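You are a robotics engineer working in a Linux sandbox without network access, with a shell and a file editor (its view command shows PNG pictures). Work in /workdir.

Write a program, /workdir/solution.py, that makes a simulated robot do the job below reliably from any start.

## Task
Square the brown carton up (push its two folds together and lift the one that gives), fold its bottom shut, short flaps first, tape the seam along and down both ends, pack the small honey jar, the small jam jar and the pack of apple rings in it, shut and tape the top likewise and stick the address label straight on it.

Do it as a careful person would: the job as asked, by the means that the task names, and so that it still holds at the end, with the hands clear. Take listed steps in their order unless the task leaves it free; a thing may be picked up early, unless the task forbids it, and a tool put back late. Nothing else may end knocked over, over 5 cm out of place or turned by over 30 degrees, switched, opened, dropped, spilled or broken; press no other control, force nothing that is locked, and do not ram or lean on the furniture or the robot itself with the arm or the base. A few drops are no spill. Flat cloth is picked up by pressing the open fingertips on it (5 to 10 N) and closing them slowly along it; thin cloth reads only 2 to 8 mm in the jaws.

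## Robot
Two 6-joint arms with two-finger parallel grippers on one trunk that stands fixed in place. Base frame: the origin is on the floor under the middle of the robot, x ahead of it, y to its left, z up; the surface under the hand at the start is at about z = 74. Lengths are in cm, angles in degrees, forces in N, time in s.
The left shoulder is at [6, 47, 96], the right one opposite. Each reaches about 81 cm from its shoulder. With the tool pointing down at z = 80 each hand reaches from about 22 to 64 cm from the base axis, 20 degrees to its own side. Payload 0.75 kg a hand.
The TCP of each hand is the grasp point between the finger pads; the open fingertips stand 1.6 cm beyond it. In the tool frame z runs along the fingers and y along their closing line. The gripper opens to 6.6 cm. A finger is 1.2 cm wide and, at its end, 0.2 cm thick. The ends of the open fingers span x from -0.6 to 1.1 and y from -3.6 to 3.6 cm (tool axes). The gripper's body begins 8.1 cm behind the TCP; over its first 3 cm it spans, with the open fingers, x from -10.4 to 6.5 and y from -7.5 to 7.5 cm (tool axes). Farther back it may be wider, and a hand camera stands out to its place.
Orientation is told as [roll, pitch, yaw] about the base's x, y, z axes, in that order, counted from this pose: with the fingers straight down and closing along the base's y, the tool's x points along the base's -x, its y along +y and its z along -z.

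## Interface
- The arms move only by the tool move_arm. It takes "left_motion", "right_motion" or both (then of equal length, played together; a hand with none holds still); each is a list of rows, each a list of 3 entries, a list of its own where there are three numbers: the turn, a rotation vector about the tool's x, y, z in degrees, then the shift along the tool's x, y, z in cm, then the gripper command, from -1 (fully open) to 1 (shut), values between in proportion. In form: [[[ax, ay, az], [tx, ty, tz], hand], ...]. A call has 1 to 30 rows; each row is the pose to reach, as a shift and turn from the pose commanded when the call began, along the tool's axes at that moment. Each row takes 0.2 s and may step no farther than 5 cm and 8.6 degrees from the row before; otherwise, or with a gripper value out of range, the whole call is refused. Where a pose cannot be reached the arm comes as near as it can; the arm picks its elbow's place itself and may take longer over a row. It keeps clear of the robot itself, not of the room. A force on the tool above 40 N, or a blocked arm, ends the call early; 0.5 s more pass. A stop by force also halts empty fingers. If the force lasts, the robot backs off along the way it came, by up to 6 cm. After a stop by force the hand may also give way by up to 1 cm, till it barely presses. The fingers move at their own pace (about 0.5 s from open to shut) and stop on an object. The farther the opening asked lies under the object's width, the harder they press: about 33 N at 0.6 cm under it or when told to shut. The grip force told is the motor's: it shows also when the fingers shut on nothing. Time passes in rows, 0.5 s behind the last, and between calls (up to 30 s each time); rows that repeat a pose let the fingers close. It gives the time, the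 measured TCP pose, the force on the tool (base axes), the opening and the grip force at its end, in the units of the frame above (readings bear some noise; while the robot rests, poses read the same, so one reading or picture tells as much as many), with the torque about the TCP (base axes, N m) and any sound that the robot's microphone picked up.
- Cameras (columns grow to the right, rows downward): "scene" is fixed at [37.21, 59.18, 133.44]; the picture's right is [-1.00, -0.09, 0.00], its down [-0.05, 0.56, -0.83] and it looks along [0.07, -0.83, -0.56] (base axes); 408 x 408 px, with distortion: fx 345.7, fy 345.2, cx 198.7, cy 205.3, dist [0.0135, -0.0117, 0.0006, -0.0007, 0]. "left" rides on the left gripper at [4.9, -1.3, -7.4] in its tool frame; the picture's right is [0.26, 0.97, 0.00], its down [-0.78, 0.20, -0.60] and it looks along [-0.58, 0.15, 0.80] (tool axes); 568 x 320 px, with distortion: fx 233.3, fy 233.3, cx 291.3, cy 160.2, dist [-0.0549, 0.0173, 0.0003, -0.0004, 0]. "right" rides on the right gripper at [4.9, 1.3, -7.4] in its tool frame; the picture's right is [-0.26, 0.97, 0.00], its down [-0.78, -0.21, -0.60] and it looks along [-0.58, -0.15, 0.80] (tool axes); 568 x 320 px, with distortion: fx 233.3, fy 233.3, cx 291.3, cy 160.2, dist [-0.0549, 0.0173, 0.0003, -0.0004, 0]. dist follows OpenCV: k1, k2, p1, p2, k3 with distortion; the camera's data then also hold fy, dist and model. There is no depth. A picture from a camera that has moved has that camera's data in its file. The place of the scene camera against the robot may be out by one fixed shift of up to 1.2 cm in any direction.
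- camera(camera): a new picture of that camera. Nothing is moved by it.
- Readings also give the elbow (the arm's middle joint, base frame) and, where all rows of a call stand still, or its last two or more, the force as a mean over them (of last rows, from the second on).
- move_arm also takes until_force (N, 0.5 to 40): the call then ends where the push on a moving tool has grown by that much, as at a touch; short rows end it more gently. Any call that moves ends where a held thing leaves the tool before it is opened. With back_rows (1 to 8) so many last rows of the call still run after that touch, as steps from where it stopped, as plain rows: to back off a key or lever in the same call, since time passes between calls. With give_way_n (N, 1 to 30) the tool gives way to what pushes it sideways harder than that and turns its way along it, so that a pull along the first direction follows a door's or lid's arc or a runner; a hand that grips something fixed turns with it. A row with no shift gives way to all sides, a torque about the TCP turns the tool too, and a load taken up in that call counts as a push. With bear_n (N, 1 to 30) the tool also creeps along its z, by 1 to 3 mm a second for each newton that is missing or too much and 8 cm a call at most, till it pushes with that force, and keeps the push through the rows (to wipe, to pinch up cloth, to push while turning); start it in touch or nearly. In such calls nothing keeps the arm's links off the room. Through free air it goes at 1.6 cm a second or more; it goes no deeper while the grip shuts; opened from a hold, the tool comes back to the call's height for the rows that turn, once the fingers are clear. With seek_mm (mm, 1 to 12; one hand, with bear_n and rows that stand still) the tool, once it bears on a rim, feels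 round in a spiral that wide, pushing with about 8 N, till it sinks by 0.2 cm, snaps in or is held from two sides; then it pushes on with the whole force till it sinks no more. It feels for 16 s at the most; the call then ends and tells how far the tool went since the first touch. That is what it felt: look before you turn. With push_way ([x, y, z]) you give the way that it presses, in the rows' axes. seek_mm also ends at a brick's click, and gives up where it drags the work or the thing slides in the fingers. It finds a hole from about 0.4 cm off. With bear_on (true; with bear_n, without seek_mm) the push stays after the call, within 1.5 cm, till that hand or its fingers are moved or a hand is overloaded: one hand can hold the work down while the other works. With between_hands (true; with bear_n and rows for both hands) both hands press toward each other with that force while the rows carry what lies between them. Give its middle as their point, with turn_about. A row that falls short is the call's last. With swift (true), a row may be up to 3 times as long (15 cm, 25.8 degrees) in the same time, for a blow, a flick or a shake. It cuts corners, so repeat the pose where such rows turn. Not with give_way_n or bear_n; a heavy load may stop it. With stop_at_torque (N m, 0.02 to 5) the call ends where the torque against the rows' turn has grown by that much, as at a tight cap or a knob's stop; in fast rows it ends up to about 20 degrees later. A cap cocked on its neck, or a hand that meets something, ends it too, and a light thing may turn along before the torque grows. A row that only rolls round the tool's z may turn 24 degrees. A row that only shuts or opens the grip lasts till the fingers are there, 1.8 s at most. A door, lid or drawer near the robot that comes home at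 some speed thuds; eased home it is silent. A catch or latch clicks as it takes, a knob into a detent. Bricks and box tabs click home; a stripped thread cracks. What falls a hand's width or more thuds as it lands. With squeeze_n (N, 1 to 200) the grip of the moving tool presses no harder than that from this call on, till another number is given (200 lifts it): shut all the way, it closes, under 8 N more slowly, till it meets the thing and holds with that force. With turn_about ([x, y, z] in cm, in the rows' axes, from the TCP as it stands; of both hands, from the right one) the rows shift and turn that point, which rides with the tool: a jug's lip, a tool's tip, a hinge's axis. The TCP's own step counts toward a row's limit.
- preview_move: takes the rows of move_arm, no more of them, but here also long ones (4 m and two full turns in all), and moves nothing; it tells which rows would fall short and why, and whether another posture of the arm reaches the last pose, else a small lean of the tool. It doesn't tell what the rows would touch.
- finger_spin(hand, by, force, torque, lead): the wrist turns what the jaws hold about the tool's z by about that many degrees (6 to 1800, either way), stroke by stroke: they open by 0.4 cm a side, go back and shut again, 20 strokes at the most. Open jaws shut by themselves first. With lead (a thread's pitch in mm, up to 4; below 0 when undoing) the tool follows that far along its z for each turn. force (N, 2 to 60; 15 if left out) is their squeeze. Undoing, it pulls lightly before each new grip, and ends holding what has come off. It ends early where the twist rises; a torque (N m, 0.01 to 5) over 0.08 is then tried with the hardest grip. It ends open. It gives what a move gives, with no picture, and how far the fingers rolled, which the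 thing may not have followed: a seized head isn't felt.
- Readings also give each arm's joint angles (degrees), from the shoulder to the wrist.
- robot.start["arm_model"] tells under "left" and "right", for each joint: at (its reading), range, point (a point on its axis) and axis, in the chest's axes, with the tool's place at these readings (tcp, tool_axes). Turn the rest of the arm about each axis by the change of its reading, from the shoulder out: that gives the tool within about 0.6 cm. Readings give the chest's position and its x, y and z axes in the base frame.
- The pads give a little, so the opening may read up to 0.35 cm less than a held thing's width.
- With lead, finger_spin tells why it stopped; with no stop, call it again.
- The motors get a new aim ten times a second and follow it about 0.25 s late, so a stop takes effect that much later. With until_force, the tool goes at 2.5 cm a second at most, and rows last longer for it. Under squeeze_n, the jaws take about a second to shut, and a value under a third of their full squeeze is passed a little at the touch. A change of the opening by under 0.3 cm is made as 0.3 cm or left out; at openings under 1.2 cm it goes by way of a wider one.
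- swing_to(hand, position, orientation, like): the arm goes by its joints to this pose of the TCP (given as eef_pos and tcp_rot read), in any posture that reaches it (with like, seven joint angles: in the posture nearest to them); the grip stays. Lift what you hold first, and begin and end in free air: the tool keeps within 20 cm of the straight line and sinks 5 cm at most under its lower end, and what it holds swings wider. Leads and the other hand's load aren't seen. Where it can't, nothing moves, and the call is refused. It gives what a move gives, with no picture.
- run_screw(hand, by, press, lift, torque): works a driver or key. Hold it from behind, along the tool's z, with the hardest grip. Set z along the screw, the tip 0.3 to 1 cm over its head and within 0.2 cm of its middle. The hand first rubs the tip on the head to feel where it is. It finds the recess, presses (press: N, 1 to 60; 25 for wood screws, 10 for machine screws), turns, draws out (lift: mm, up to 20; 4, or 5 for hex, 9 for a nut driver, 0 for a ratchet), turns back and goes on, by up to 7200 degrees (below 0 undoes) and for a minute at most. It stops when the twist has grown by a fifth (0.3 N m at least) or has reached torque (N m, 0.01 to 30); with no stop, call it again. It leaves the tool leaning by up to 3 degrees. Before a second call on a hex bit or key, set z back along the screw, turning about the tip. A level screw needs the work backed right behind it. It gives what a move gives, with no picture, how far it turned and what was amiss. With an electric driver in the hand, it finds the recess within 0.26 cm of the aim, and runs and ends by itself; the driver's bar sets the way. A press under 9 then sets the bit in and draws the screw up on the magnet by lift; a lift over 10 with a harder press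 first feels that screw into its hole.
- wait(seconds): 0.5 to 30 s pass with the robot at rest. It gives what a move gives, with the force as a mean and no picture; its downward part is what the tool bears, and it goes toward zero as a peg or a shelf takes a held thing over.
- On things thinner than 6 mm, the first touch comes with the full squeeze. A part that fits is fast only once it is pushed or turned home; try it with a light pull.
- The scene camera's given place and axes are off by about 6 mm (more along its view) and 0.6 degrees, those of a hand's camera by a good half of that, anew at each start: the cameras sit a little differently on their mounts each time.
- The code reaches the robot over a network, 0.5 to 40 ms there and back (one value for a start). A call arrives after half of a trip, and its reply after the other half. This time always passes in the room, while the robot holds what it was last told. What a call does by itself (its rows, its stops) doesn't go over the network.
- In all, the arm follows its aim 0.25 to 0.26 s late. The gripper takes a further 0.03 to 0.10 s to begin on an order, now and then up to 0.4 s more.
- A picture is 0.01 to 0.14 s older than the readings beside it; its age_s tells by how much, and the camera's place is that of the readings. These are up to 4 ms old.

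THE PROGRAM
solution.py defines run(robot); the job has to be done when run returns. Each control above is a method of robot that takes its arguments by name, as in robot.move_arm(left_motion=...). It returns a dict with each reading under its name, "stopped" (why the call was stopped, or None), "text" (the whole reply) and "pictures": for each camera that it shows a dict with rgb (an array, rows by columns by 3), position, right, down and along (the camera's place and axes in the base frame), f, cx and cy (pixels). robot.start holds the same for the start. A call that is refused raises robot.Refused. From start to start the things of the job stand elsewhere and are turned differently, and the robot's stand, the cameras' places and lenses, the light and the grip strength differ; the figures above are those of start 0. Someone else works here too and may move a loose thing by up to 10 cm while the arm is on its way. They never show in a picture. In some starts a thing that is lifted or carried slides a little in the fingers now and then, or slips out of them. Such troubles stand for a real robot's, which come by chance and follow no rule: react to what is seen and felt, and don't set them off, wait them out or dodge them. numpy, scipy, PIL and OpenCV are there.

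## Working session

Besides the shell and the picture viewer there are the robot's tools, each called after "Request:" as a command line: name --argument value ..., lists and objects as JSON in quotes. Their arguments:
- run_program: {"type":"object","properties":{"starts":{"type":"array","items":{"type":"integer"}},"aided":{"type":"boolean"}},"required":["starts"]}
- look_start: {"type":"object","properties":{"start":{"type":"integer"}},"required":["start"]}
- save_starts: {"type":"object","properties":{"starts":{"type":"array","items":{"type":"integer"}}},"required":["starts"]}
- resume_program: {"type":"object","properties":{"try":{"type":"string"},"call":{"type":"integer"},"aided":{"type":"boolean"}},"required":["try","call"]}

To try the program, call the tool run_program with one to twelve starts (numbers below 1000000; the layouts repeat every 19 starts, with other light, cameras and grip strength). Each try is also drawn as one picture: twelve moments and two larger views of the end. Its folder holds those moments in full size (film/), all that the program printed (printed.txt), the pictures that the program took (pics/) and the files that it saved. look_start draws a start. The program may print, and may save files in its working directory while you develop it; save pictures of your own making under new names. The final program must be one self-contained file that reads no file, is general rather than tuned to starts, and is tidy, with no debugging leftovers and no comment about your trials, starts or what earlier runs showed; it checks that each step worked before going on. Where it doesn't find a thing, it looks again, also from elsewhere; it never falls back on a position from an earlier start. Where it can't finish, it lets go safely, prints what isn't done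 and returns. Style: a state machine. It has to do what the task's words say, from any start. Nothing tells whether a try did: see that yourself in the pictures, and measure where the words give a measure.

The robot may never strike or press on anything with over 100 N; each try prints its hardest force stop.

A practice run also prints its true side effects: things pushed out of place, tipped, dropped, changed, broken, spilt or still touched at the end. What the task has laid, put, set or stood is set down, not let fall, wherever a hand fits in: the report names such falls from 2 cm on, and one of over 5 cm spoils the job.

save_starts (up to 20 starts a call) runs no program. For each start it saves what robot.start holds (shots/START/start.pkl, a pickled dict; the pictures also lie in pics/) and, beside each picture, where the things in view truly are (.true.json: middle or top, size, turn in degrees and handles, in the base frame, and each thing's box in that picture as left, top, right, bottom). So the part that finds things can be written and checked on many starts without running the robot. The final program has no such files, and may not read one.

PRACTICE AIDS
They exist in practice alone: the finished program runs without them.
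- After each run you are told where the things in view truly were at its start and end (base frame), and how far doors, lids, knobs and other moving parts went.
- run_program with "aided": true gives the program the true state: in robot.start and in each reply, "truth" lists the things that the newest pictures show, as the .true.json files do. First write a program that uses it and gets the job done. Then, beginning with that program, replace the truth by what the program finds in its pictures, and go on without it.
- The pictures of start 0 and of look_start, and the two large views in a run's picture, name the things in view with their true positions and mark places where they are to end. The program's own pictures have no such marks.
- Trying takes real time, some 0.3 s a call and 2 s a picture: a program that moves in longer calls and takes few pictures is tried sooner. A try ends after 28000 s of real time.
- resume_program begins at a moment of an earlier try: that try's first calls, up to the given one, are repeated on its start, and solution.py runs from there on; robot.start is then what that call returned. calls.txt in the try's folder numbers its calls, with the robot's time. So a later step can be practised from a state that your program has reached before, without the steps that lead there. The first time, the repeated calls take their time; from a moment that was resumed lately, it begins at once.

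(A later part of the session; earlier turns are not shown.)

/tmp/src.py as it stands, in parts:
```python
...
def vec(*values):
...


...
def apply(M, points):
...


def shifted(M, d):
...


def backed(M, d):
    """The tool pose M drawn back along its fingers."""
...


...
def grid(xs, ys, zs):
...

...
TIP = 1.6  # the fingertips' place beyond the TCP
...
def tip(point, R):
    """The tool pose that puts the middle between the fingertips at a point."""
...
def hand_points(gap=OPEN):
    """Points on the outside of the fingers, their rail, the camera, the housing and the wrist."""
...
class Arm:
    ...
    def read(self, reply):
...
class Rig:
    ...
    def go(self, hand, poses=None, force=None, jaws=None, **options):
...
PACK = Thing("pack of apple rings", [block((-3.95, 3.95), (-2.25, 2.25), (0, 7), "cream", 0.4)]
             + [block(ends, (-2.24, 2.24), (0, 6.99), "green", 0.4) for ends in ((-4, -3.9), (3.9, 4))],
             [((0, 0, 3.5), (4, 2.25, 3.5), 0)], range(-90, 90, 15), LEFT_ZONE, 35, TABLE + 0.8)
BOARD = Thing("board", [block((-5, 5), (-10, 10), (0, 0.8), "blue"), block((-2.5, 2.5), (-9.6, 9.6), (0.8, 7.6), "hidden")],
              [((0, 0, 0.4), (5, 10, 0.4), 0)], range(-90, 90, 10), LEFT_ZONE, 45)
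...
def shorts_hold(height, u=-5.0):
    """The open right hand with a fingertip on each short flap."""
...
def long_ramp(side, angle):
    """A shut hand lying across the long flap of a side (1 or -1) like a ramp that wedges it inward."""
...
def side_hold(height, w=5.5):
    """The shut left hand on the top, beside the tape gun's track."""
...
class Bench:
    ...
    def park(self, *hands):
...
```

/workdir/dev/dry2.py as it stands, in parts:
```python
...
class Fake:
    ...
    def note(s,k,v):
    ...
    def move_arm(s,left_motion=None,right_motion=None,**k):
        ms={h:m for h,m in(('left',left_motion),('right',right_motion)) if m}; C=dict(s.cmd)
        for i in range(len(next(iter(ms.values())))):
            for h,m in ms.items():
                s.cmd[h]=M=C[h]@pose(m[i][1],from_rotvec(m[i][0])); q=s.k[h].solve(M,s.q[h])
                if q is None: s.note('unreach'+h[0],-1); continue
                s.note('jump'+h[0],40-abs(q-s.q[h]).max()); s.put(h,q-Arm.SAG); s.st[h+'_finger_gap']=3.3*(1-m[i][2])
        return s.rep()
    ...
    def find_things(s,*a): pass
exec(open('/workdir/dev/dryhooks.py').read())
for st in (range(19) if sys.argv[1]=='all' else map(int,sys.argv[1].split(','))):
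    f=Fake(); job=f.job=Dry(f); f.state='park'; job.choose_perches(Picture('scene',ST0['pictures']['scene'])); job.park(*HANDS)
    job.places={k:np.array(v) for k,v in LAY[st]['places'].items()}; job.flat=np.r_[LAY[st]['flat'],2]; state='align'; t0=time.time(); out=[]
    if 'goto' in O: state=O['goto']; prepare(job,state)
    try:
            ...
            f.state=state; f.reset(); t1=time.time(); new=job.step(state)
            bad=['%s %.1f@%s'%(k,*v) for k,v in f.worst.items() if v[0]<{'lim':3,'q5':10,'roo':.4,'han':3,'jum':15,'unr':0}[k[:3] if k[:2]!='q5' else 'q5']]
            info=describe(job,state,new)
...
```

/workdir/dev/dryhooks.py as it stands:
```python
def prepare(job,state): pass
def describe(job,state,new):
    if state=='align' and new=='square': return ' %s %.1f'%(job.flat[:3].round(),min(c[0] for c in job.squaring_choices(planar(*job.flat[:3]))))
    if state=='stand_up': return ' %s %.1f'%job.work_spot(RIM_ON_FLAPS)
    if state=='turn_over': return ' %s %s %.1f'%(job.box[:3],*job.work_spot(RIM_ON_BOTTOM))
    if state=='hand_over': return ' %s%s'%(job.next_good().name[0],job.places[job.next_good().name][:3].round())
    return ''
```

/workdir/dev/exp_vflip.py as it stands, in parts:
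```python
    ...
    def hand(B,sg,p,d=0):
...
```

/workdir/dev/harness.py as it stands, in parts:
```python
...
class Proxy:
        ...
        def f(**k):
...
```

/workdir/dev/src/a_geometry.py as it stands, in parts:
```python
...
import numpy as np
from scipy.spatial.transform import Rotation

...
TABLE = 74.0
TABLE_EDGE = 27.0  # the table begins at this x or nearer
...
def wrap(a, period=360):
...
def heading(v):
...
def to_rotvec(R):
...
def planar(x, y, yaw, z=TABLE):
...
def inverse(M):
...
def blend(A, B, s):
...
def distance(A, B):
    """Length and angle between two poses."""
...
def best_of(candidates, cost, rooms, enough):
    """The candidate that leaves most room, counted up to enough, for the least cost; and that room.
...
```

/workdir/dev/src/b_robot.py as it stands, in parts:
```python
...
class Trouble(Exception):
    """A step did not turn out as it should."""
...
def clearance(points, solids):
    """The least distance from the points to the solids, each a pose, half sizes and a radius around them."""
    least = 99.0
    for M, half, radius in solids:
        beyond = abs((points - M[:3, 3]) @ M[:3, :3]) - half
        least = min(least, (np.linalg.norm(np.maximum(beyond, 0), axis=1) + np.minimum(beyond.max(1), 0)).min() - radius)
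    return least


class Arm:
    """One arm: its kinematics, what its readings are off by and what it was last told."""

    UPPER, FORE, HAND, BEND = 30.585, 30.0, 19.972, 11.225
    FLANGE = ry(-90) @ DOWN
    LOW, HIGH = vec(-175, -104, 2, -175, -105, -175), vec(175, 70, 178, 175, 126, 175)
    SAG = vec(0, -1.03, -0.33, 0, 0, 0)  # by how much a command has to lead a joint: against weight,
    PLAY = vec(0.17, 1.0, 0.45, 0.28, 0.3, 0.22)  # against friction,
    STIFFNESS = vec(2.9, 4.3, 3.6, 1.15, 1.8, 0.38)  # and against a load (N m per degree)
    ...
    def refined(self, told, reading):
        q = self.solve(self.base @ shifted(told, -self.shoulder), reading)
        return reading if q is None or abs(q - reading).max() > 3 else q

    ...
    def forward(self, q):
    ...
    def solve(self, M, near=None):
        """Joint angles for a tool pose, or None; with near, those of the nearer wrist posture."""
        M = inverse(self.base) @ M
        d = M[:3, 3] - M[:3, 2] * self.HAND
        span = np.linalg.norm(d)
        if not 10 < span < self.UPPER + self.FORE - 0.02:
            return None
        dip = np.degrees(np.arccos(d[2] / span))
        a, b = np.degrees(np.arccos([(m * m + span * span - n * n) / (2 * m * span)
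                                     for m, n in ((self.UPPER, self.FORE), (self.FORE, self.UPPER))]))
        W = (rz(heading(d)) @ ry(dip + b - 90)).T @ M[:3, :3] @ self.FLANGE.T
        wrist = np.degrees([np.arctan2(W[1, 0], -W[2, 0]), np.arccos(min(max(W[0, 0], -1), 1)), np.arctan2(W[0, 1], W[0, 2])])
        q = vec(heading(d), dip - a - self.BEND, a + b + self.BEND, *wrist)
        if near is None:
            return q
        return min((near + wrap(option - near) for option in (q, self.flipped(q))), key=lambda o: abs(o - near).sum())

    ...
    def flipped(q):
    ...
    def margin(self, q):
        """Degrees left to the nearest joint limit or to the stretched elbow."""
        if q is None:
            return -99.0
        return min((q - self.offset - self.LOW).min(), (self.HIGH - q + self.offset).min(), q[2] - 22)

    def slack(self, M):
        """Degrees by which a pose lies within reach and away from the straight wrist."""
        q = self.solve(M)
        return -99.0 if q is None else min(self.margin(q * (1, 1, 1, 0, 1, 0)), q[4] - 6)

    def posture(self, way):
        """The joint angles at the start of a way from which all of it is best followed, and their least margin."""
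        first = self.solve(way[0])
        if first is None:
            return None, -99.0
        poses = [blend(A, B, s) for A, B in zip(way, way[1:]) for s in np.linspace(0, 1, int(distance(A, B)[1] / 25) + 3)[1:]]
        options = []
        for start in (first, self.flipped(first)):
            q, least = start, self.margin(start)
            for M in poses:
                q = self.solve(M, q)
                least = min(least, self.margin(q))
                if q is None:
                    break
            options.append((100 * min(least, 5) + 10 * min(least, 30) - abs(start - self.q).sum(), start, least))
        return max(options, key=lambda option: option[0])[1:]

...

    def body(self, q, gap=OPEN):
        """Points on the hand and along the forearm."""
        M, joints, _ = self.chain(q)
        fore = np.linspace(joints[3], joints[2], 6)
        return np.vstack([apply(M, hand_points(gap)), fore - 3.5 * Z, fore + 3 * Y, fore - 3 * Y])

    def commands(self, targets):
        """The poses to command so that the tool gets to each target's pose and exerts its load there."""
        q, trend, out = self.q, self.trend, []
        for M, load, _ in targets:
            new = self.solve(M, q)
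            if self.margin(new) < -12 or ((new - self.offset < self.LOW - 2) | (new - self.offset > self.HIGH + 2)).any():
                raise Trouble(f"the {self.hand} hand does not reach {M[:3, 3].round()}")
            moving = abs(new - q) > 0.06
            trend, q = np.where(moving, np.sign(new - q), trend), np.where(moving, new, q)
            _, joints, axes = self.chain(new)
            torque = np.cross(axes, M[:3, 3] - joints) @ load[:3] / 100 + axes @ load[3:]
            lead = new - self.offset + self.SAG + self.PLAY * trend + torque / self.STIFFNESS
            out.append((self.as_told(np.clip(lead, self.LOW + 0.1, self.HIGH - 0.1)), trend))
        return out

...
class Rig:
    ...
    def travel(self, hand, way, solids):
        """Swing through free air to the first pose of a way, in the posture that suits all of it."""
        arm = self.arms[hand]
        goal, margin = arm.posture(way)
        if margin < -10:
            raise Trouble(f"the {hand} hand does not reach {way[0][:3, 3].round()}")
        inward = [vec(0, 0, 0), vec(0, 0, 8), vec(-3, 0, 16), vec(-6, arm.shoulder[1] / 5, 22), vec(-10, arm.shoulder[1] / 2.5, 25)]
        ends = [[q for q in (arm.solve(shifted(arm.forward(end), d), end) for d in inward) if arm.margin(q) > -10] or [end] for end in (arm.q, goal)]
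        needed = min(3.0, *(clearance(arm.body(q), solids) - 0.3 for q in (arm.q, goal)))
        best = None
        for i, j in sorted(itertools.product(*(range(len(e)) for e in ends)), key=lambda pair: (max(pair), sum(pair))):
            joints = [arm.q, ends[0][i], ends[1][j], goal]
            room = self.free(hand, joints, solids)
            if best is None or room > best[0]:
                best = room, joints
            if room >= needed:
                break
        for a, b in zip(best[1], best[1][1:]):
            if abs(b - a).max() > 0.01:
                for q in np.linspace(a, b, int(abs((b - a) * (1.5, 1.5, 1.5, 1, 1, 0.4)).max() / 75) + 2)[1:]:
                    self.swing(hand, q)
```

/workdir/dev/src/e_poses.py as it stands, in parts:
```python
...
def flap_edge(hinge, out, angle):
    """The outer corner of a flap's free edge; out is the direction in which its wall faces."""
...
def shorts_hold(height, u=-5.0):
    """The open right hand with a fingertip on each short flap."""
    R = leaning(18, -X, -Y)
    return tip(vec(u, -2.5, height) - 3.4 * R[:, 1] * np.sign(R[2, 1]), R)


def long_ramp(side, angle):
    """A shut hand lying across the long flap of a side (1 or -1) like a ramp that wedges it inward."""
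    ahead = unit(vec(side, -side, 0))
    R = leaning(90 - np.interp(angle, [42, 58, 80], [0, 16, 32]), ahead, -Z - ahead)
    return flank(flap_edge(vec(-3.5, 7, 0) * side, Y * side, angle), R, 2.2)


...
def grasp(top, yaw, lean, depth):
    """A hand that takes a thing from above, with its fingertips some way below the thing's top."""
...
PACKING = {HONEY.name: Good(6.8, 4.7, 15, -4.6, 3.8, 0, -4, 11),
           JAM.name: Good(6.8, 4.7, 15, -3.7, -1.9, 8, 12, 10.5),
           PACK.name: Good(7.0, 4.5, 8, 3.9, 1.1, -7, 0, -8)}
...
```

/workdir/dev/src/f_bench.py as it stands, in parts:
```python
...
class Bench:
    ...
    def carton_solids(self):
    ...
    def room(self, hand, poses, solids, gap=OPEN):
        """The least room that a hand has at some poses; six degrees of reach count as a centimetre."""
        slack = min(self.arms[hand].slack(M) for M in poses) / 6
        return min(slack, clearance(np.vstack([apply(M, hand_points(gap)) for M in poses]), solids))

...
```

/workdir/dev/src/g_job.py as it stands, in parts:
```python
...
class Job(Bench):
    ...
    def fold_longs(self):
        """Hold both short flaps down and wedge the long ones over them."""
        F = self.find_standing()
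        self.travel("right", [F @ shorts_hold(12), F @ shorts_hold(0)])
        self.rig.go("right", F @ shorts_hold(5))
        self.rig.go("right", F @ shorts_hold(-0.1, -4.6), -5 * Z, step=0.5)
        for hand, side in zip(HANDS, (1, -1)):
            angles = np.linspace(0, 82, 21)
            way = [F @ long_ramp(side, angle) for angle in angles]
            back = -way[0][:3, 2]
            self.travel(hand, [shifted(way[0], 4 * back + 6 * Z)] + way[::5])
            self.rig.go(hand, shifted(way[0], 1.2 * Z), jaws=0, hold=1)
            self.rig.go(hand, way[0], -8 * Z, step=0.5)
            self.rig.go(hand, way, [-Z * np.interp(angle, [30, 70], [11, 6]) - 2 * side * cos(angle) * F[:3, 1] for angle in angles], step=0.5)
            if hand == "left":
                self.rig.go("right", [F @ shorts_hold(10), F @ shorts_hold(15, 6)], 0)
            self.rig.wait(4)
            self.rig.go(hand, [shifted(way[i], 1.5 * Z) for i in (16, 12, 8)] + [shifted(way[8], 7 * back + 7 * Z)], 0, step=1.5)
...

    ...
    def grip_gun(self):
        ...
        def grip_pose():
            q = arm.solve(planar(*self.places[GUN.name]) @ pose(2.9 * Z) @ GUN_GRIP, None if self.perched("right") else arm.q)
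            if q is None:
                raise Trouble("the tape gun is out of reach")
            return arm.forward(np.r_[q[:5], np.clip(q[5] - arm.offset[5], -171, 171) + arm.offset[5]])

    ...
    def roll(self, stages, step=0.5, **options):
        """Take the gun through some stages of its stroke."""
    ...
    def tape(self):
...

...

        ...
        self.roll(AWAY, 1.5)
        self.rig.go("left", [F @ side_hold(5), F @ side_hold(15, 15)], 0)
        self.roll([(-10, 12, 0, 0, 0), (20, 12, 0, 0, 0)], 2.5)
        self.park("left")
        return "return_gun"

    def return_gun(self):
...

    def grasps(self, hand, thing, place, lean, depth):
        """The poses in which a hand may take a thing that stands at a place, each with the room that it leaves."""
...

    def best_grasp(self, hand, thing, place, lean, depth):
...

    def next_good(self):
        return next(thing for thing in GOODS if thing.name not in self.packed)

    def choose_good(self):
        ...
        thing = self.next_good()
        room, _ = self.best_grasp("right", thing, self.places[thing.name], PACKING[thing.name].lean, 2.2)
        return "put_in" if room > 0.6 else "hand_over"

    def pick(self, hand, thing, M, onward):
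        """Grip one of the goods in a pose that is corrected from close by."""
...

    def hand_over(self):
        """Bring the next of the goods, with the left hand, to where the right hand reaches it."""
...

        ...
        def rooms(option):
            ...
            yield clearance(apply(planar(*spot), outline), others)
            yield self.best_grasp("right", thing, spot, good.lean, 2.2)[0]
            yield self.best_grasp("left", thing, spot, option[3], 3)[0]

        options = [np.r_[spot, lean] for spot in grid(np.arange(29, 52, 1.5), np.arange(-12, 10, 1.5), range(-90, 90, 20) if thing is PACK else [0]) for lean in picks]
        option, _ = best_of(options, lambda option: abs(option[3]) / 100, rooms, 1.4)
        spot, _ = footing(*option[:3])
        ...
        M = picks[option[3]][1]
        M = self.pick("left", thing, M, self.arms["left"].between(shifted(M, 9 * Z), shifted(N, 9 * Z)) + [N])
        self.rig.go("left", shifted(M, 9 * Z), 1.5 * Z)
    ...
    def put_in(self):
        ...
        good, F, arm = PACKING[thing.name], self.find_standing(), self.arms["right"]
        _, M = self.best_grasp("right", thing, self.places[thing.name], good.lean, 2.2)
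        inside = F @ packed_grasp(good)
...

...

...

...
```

```bash
cd /workdir; sed -n '1298p;1394p' /tmp/src.py | cut -c1-140; python3 - <<'E'
p='/workdir/dev/src/g_job.py'; s=open(p).read()
s=s.replace('self.rig.go("left", [F @ side_hold(5), F @ side_hold(15, 15)], 0)','self.rig.go("left", [F @ side_hold(3), backed(F @ side_hold(3), 12)], 0)')
s=s.replace('''        self.roll([(-10, 12, 0, 0, 0), (20, 12, 0, 0, 0)], 2.5)
        self.park("left")
''','''        self.park("left")
        self.roll([(-10, 10, 0, 0, 0), (18, 10, 0, 0, 0)], 2.5)
''')
open(p,'w').write(s)
E
cat > /tmp/t2.py <<'E'
exec(open('/workdir/dev/vlib.py').read())
def dense(gap):
    return hand_points(gap)
R=apply(shorts_hold(-.1,-4.6),dense(6.6))
for a in (0,20,40,50,60,70,82):
    Lp=apply(long_ramp(1,a),dense(0)); d=np.linalg.norm(Lp[:,None]-R,axis=2); i,j=np.unravel_index(d.argmin(),d.shape); print(a,d.min().round(1),Lp[i],R[j],hand_points(6.6)[j])
Lp=apply(long_ramp(1,82),dense(0))
for h in(2,4,6,8,10): print(h,np.linalg.norm(Lp[:,None]-apply(shorts_hold(h),dense(6.6)),axis=2).min())
E
python3 /tmp/t2.py; python3 dev/dry2.py 0
```

```text
        self.travel("right", [backed(ready["right"], 12), ready["right"], lift(45), lift(140)])
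            self.rig.go(hand, way, [-Z * np.interp(angle, [30, 70], [11, 6]) - 2 * side * cos(angle) * F[:3, 1] for angle in angles], step=0
0 2.8 [-2.78  7.78  9.75] [-0.48  7.9  11.28] [-10.4   3.  -10.5]
20 3.4 [-2.09  3.19  8.79] [-1.94 -0.2   9.23] [-2.3   3.75 -8.1 ]
40 1.7 [-3.93  1.96  7.05] [-4.56  0.5   7.67] [-3.    5.76 -5.8 ]
50 0.8 [-4.56  1.23  7.87] [-4.56  0.5   7.67] [-3.    5.76 -5.8 ]
60 0.8 [-4.21  0.11  6.9 ] [-4.59  0.04  6.2 ] [-2.54  5.34 -4.4 ]
70 0.4 [-4.41 -0.27  4.33] [-4.61 -0.44  4.64] [-2.06  4.88 -2.9 ]
82 0.4 [-4.27 -0.85  2.91] [-4.64 -0.93  3.07] [-1.57  4.42 -1.4 ]
2 0.4436911522372675
4 0.7421567906340573
6 1.1017322699425953
8 1.2758422056913843
10 1.4802270564137379
0 align [ 51. -18. -72.] 1.9 | stand_up [ 39. -17. -50.] 2.0 | fold_longs [hands 0.1@1394] | return_gun [limr 2.5@1491] | turn_over [  40.  -18. -130.] [ 39. -17. -50.] 2.0 | hand_over h[29.  0.  0.] | hand_over j[29.  0.  0.] | put_in [limr 2.2@1638] | hand_over p[ 29.   0. -90.] | fold_longs [hands 0.2@1394] | return_gun [limr 2.5@1491] n=321
```

```bash
cd /workdir; cat > /tmp/t2.py <<'E'
exec(open('/workdir/dev/vlib.py').read())
def dense(gap):
    P=[hand_points(gap)]
    for back in np.arange(0,7.5,.4):
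        for t in (0,.5,1): P.append(grid(np.linspace(-1,1,5)*(0.6+0.324*back),vec(-1,1)*(gap/2+t*(0.2+0.306*back)),[TIP-back]))
    return np.vstack(P)
for w in(0,-.5):
  R=apply(shifted(shorts_hold(-.1,-4.6),w*Y),dense(6.6))
  for du in(-4,-3,-2,0,1,1.5,2,2.5):
    print(w,du,[np.linalg.norm(apply(shifted(long_ramp(1,a),du*X),dense(0))[:,None]-R,axis=2).min().round(1).item() for a in (0,20,40,50,60,70,76,82)])
E
python3 /tmp/t2.py
```

```text
0 -4 [5.4, 3.1, 1.5, 1.1, 1.0, 0.8, 0.7, 0.7]
0 -3 [5.2, 2.7, 0.7, 0.1, 0.1, 0.1, 0.0, 0.1]
0 -2 [4.4, 2.7, 0.7, 0.1, 0.1, 0.0, 0.1, 0.1]
0 0 [2.7, 2.9, 0.6, 0.2, 0.1, 0.1, 0.2, 0.1]
0 1 [2.0, 2.7, 1.0, 0.2, 0.2, 0.1, 0.1, 0.1]
0 1.5 [1.7, 2.3, 1.3, 0.4, 0.1, 0.2, 0.2, 0.2]
0 2 [1.5, 1.9, 1.5, 0.6, 0.2, 0.2, 0.2, 0.1]
0 2.5 [1.4, 1.5, 1.6, 0.9, 0.2, 0.2, 0.1, 0.1]
-0.5 -4 [5.9, 3.5, 1.8, 1.2, 0.9, 0.8, 0.7, 0.7]
-0.5 -3 [5.1, 3.2, 1.1, 0.4, 0.1, 0.1, 0.1, 0.1]
-0.5 -2 [4.2, 3.2, 1.1, 0.4, 0.1, 0.1, 0.1, 0.1]
-0.5 0 [2.6, 3.4, 1.1, 0.1, 0.2, 0.2, 0.1, 0.1]
-0.5 1 [2.0, 2.6, 1.5, 0.6, 0.1, 0.2, 0.2, 0.2]
-0.5 1.5 [1.8, 2.2, 1.7, 0.8, 0.2, 0.1, 0.2, 0.2]
-0.5 2 [1.6, 1.8, 2.0, 1.1, 0.3, 0.1, 0.2, 0.1]
-0.5 2.5 [1.5, 1.5, 2.0, 1.3, 0.6, 0.3, 0.2, 0.2]
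```

```bash
cd /workdir; python3 - <<'E'
p='/workdir/dev/src/e_poses.py'; s=open(p).read()
s=s.replace("flap_edge(vec(-3.5, 7, 0) * side, Y * side, angle)","flap_edge(vec(-7.7, 7, 0) if side > 0 else vec(3.5, -7, 0), Y * side, angle)")
s=s.replace("tip(vec(u, -2.5, height)","tip(vec(u, -2.8, height)")
open(p,'w').write(s)
p='/workdir/dev/src/g_job.py'; s=open(p).read()
s=s.replace("lambda option: abs(option[3]) / 100, rooms, 1.4)","lambda option: abs(option[3]) / 100 + abs(option[0] - 35) / 40, rooms, 1.4)")
s=s.replace('[F @ shorts_hold(10), F @ shorts_hold(15, 6)]','[F @ shorts_hold(10, -3), F @ shorts_hold(14, 4)]')
open(p,'w').write(s)
p='/workdir/dev/dry2.py'; s=open(p).read()
s=s.replace("{'lim':3,","{'lim':1.5,").replace("'han':3,","'han':.8,")
open(p,'w').write(s)
E
cat > dev/dryall.sh <<'E'
cd /workdir; python3 dev/dry2.py 0,1,2,3,4,5,6,7,8,9 "$@" > /tmp/o1 & python3 dev/dry2.py 10,11,12,13,14,15,16,17,18 "$@" > /tmp/o2; wait; cat /tmp/o1 /tmp/o2 | sed -e 's/\. \+/ /g' -e 's/\[ \+/[/g' -e 's/\.\]/]/g'
E
python3 dev/build.py stop=label; time bash dev/dryall.sh
```

```text
Still running in the background as job /tmp/bash_jobs.1000/a5edbf1eb196 (pid 7438).
```

```bash
cat /tmp/o1 /tmp/o2 | sed -e 's/\. \+/ /g' -e 's/\[ \+/[/g' -e 's/\.\]/]/g' | cut -c1-420
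```

```text
0 align [51 -18 -72] 1.9 | stand_up [39 -17 -50] 2.0 | turn_over [40 -18 -130] [39 -17 -50] 2.0 | hand_over h[35 2 0] | put_in [limr -0.2@1638] | hand_over j[35 2 0] | hand_over p[32 2 -10] n=319
1 align [42 -20 -48] 1.6 | stand_up [39 -17 -50] 2.0 | turn_over [41 -19 -130] [39 -17 -50] 2.0 | hand_over j[35 4 0] | hand_over p[32 6 -70] | FAIL put_in Trouble('the right hand does not reach [32 6 90]') [1638, 1584, 1047, 444] n=207
10 align [51 -10 -78] 0.1 | FAIL square Trouble('the right hand does not reach [52 -14 83]') [1316, 376, 397, 405, 322] n=21
11 align [44 -8 -102] 0.9 | stand_up [39 -17 -50] 2.0 [jumpr 7.1@1355, q5r 9.5@1355] | turn_over [39 -17 -125] [39 -17 -50] 2.0 | hand_over h[35 3 0] | hand_over j[35 3 0] | hand_over p[35 2 -30] | put_in [limr -2.2@1638] n=322
12 align [44 -23 -48] 1.8 | square [limr -1.3@1298] | stand_up [39 -17 -50] 2.0 | turn_over [38 -17 -125] [39 -17 -50] 2.0 | hand_over h[35 3 0] | hand_over j[35 3 0] | hand_over p[35 2 -30] | put_in [limr -2.2@1638] n=319
13 align [43 -15 -107] 0.7 | stand_up [39 -17 -50] 2.0 | turn_over [38 -17 -125] [39 -17 -50] 2.0 | hand_over h[35 3 0] | hand_over j[35 3 0] | hand_over p[35 2 -30] | put_in [limr -2.2@1638] n=314
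14 align [42 -18 -48] 1.7 | stand_up [39 -17 -50] 2.0 | turn_over [39 -18 -125] [39 -17 -50] 2.0 | hand_over h[35 3 0] | hand_over j[35 3 0] | hand_over p[35 2 -30] | put_in [limr -2.2@1638] n=319
15 align [44 -14 -48] 0.9 | FAIL square Trouble('the right hand does not reach [60 -32 87]') [1298, 1047, 444] n=12
16 align [40 -26 -48] 0.6 | square [roomr -0.2@1299] | stand_up [38 -20 -46] 2.0 | FAIL press_shut Trouble('the left hand does not reach [33 -15 104]') [1409, 1047, 444] n=91
17 align [44 -24 -48] 1.8 | square [limr -2.2@1298, roomr 0.4@1299] | stand_up [39 -17 -50] 2.0 | turn_over [38 -18 -125] [39 -17 -50] 2.0 | hand_over h[35 2 0] | put_in [limr -0.2@1638] | hand_over j[35 3 0] | hand_over p[34 3 -90] n=320
18 align [51 -11 -72] 1.8 | FAIL square Trouble('the right hand does not reach [55 -22 100]') [1317, 376, 397, 405, 322] n=22
```

```bash
kill -- -$(cat /tmp/bash_jobs.1000/a5edbf1eb196/pid); cd /workdir; python3 - <<'E'
p='/workdir/dev/src/b_robot.py'; s=open(p).read()
a=s.index('    least = 99.0\n    for M, half, radius'); b=s.index('class Arm:')
s=s[:a]+'''    places, halves, radii = (np.array(column) for column in zip(*solids))
    x, y, z = (abs(places[:, :3, i] @ points.T - (places[:, :3, i] * places[:, :3, 3]).sum(1)[:, None]) - halves[:, i, None] for i in range(3))
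    inside = np.minimum(np.maximum(np.maximum(x, y), z), 0)
    return ((np.sqrt(sum(np.maximum(beyond, 0) ** 2 for beyond in (x, y, z))) + inside).min(1) - radii).min()


'''+s[b:]
s=s.replace("return reading if q is None or abs(q - reading).max() > 3 else q","return reading if abs(q - reading).max() > 3 else q")
s=s.replace('''        """Joint angles for a tool pose, or None; with near, those of the nearer wrist posture."""''','''        """Joint angles for a tool pose; with near, those of the nearer wrist posture. Out of reach, the elbow overshoots."""''')
s=s.replace('''        span = np.linalg.norm(d)
        if not 10 < span < self.UPPER + self.FORE - 0.02:
            return None
        dip = np.degrees(np.arccos(d[2] / span))
''','''        length = np.linalg.norm(d)
        span = min(max(length, 5), self.UPPER + self.FORE - 0.02)
        dip = np.degrees(np.arccos(d[2] / length))
''')
s=s.replace("a + b + self.BEND, *wrist)","a + b + self.BEND - 4 * abs(length - span), *wrist)")
s=s.replace('''        if q is None:
            return -99.0
        return min((q - self.offset''','''        return min((q - self.offset''')
s=s.replace("        return -99.0 if q is None else min(self.margin(q * (1, 1, 1, 0, 1, 0)), q[4] - 6)","        return min(self.margin(q * (1, 1, 1, 0, 1, 0)), q[4] - 6)")
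a=s.index('    def posture(self, way):'); b=s.index('    def body(self')
s=s[:a]+'''    def reach(self, M, near):
        """Joint angles within the limits for a tool pose; where need be, the tool leans about its fingertips."""
        q = self.solve(M, near)
        if self.margin(q) >= 1:
            return q

        def miss(q):
            N = self.forward(q)
            return np.r_[apply(N, Z * TIP) - apply(M, Z * TIP), to_rotvec(N[:3, :3].T @ M[:3, :3]) / 25]

        low, high = np.maximum(self.LOW + self.offset, vec(-999, -999, 22, -999, -999, -999)) + 1, self.HIGH + self.offset - 1
        best = least_squares(miss, np.clip(q, low + 0.01, high - 0.01), bounds=(low, high), xtol=1e-4)
        if np.linalg.norm(best.fun) > 1.3:
            raise Trouble(f"the {self.hand} hand does not reach {M[:3, 3].round()}")
        return best.x

    def posture(self, way):
        """The joint angles at the start of a way from which all of it is best followed."""
        first = self.solve(way[0])
        poses = [blend(A, B, s) for A, B in zip(way, way[1:]) for s in np.linspace(0, 1, int(distance(A, B)[1] / 25) + 3)[1:]]
        options = []
        for start in (first, self.flipped(first)):
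            joints = list(itertools.accumulate(poses, lambda q, M: self.solve(M, q), initial=start))
            least = min(self.margin(q * (0, 0, 0, 1, 1, 1) + 30 * (0 < np.arange(6)) * (np.arange(6) < 3) * (1, 1, 3, 1, 1, 1)) for q in joints)
            options.append((100 * min(least, 5) + 10 * min(least, 30) - abs(start - self.q).sum(), start))
        return self.reach(way[0], max(options, key=lambda option: option[0])[1])

    def between(self, A, B, near=None):
        """The poses from A to B on which the joints turn evenly."""
        a, b = self.reach(A, near), self.solve(B)
        b = self.reach(B, min(b, self.flipped(b), key=lambda q: abs(q - a).sum() - 50 * min(self.margin(q), 0)))
        return [self.forward(q) for q in np.linspace(a, b, int(abs(b - a).max() / 12) + 3)]

'''+s[b:]
s=s.replace("self.margin(q * (0, 0, 0, 1, 1, 1) + 30 * (0 < np.arange(6)) * (np.arange(6) < 3) * (1, 1, 3, 1, 1, 1))","self.margin(np.r_[0, 0, 90, q[3:]])")
s=s.replace('''            new = self.solve(M, q)
            if self.margin(new) < -12 or ((new - self.offset < self.LOW - 2) | (new - self.offset > self.HIGH + 2)).any():
                raise Trouble(f"the {self.hand} hand does not reach {M[:3, 3].round()}")
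''','''            new = self.reach(M, q)
''')
s=s.replace('''        goal, margin = arm.posture(way)
        if margin < -10:
            raise Trouble(f"the {hand} hand does not reach {way[0][:3, 3].round()}")
''','''        goal = arm.posture(way)
''')
s=s.replace("if arm.margin(q) > -10] or [end]","if arm.margin(q) > 0] or [end]")
open(p,'w').write(s)
p='/workdir/dev/src/a_geometry.py'; s=open(p).read()
s=s.replace("from scipy.spatial","from scipy.optimize import least_squares\nfrom scipy.spatial")
open(p,'w').write(s)
p='/workdir/dev/src/f_bench.py'; s=open(p).read()
s=s.replace('''        return min(slack, clearance(np.vstack([apply(M, hand_points(gap)) for M in poses]), solids))''','''        return slack if slack < -1 else min(slack, clearance(np.vstack([apply(M, hand_points(gap)) for M in poses]), solids))''')
open(p,'w').write(s)
p='/workdir/dev/src/g_job.py'; s=open(p).read()
s=s.replace('''            if q is None:
                raise Trouble("the tape gun is out of reach")
''','')
a=s.index('    def grasps(self'); b=s.index('    def next_good')
s=s[:a]+'''    def best_grasp(self, hand, thing, place, lean, solids):
        """The best pose in which a hand takes a thing that stands at a place, and the room that it leaves."""
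        top, outward = vec(*place[:2], place[3] + PACKING[thing.name].height), heading(place[:2] - self.arms[hand].shoulder[:2])

        def taking(yaw):
            return grasp(top, yaw, lean, 3 if hand == "left" else 2.2)

        yaw, room = best_of(place[2] + vec(0, 180) if thing is PACK else range(-180, 180, 15), lambda yaw: abs(wrap(yaw - outward)) / 900,
                            lambda yaw: (self.room(hand, [taking(yaw), backed(taking(yaw), 4)], solids) for _ in "1"), 1.5)
        return taking(yaw), room

    def around(self, thing):
        return self.solids([thing]) + self.carton_solids()

'''+s[b:]
s=s.replace('''lambda yaw: (self.room(hand, [taking(yaw), backed(taking(yaw), 4)], solids) for _ in "1"), 1.5)''','''lambda yaw: [self.room(hand, [taking(yaw), backed(taking(yaw), 4)], solids)], 1.5)''')
s=s.replace('''room, _ = self.best_grasp("right", thing, self.places[thing.name], PACKING[thing.name].lean, 2.2)''','''_, room = self.best_grasp("right", thing, self.places[thing.name], PACKING[thing.name].lean, self.around(thing))''')
s=s.replace('''_, M = self.best_grasp("right", thing, self.places[thing.name], good.lean, 2.2)''','''M, _ = self.best_grasp("right", thing, self.places[thing.name], good.lean, self.around(thing))''')
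a=s.index('    def hand_over(self):'); b=s.index('        M = self.pick("left", thing')
s=s[:a]+'''    def relay(self, thing):
        """How the left hand best moves a thing into the right hand's reach: the spot, both poses, and the room left."""
        good, board = PACKING[thing.name], inverse(planar(*self.places[BOARD.name]))
        solids, beside_board = self.around(thing), self.solids([thing, BOARD]) + self.carton_solids()
        picks = {lean: self.best_grasp("left", thing, self.places[thing.name], lean, solids) for lean in (0, -12, 12, -24, 24)}
        outline = np.vstack([part.points[::4] for part in thing.parts])
        spots = {}
        for place in grid(np.arange(29.5, 48, 1.5), np.arange(-14, 12, 1.5), range(-90, 90, 20) if thing is PACK else [0]):
            beyond = (abs(apply(board @ planar(*place), outline)[:, :2]) - (5, 10)).max(1)
            if beyond.max() < -0.3 or beyond.min() > 0.8:
                spots[(*place, thing.foot if beyond.max() < 0 else TABLE)] = None

        def placing(spot):
            return max(((lean, *self.best_grasp("left", thing, vec(*spot), lean, solids)) for lean in picks if picks[lean][1] > 0),
                       key=lambda option: min(option[2], picks[option[0]][1]) - abs(option[0]) / 100, default=(0, None, -9))

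        def rooms(spot):
            points = apply(planar(*spot), outline)
            yield min(points[:, 0].min() - TABLE_EDGE + 1.5, clearance(points, beside_board))
            yield self.best_grasp("right", thing, vec(*spot), good.lean, solids)[1] - 0.1
            lean, _, room = placing(spot)
            yield min(room, picks[lean][1])

        spot, room = best_of(spots, lambda spot: np.hypot(spot[0] - 34, spot[1]) / 40, rooms, 1.3)
        lean, N, _ = placing(spot)
        return vec(*spot), picks[lean][0], N, room

    def hand_over(self):
        """Bring the next of the goods, with the left hand, to where the right hand reaches it."""
        thing = self.next_good()
        good = PACKING[thing.name]
        spot, M, N, room = self.relay(thing)
        if room < 0.3:
            raise Trouble(f"there is no room to hand the {thing.name} over")
'''+s[b:]
s=s.replace("        spots = {}\n","        spots = []\n").replace("spots[(*place, thing.foot if beyond.max() < 0 else TABLE)] = None","spots.append(np.r_[place, thing.foot if beyond.max() < 0 else TABLE])").replace("vec(*spot), lean","spot, lean").replace("vec(*spot), good.lean","spot, good.lean").replace("return vec(*spot), picks","return spot, picks")
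open(p,'w').write(s)
p='/workdir/dev/dry2.py'; s=open(p).read()
s=s.replace("if q is None: s.note","if q[2]<14: s.note")
s=s.replace("exec(open('/workdir/dev/dryhooks.py').read())","""exec(open('/workdir/dev/dryhooks.py').read())
_reach=Arm.reach
def reach(s,M,near):
    q=_reach(s,M,near); f.note('eas'+s.hand[0],-distance(s.forward(q),M)[1]); return q
Arm.reach=reach""")
s=s.replace("{'lim':1.5,","{'eas':-4,'lim':-1,")
open(p,'w').write(s)
E
python3 dev/build.py stop=label; time timeout 500 python3 dev/dry2.py 0,2
```

```text
0 align [ 51. -18. -72.] 1.9 | stand_up [ 39. -17. -50.] 2.0 | turn_over [  40.  -18. -130.] [ 39. -17. -50.] 2.0 | hand_over h[36.  1.  0.] | hand_over j[34.  1.  0.] | hand_over p[ 30.  -0. -90.] n=320
2 align [ 44. -24. -48.] 1.9 | stand_up [ 39. -17. -50.] 2.0 | turn_over [  40.  -26. -115.] [ 39. -17. -50.] 2.0 | FAIL hand_over Trouble('there is no room to hand the honey jar over') [1625] n=158
real	0m14.010s
user	0m12.371s
sys	0m0.187s
```

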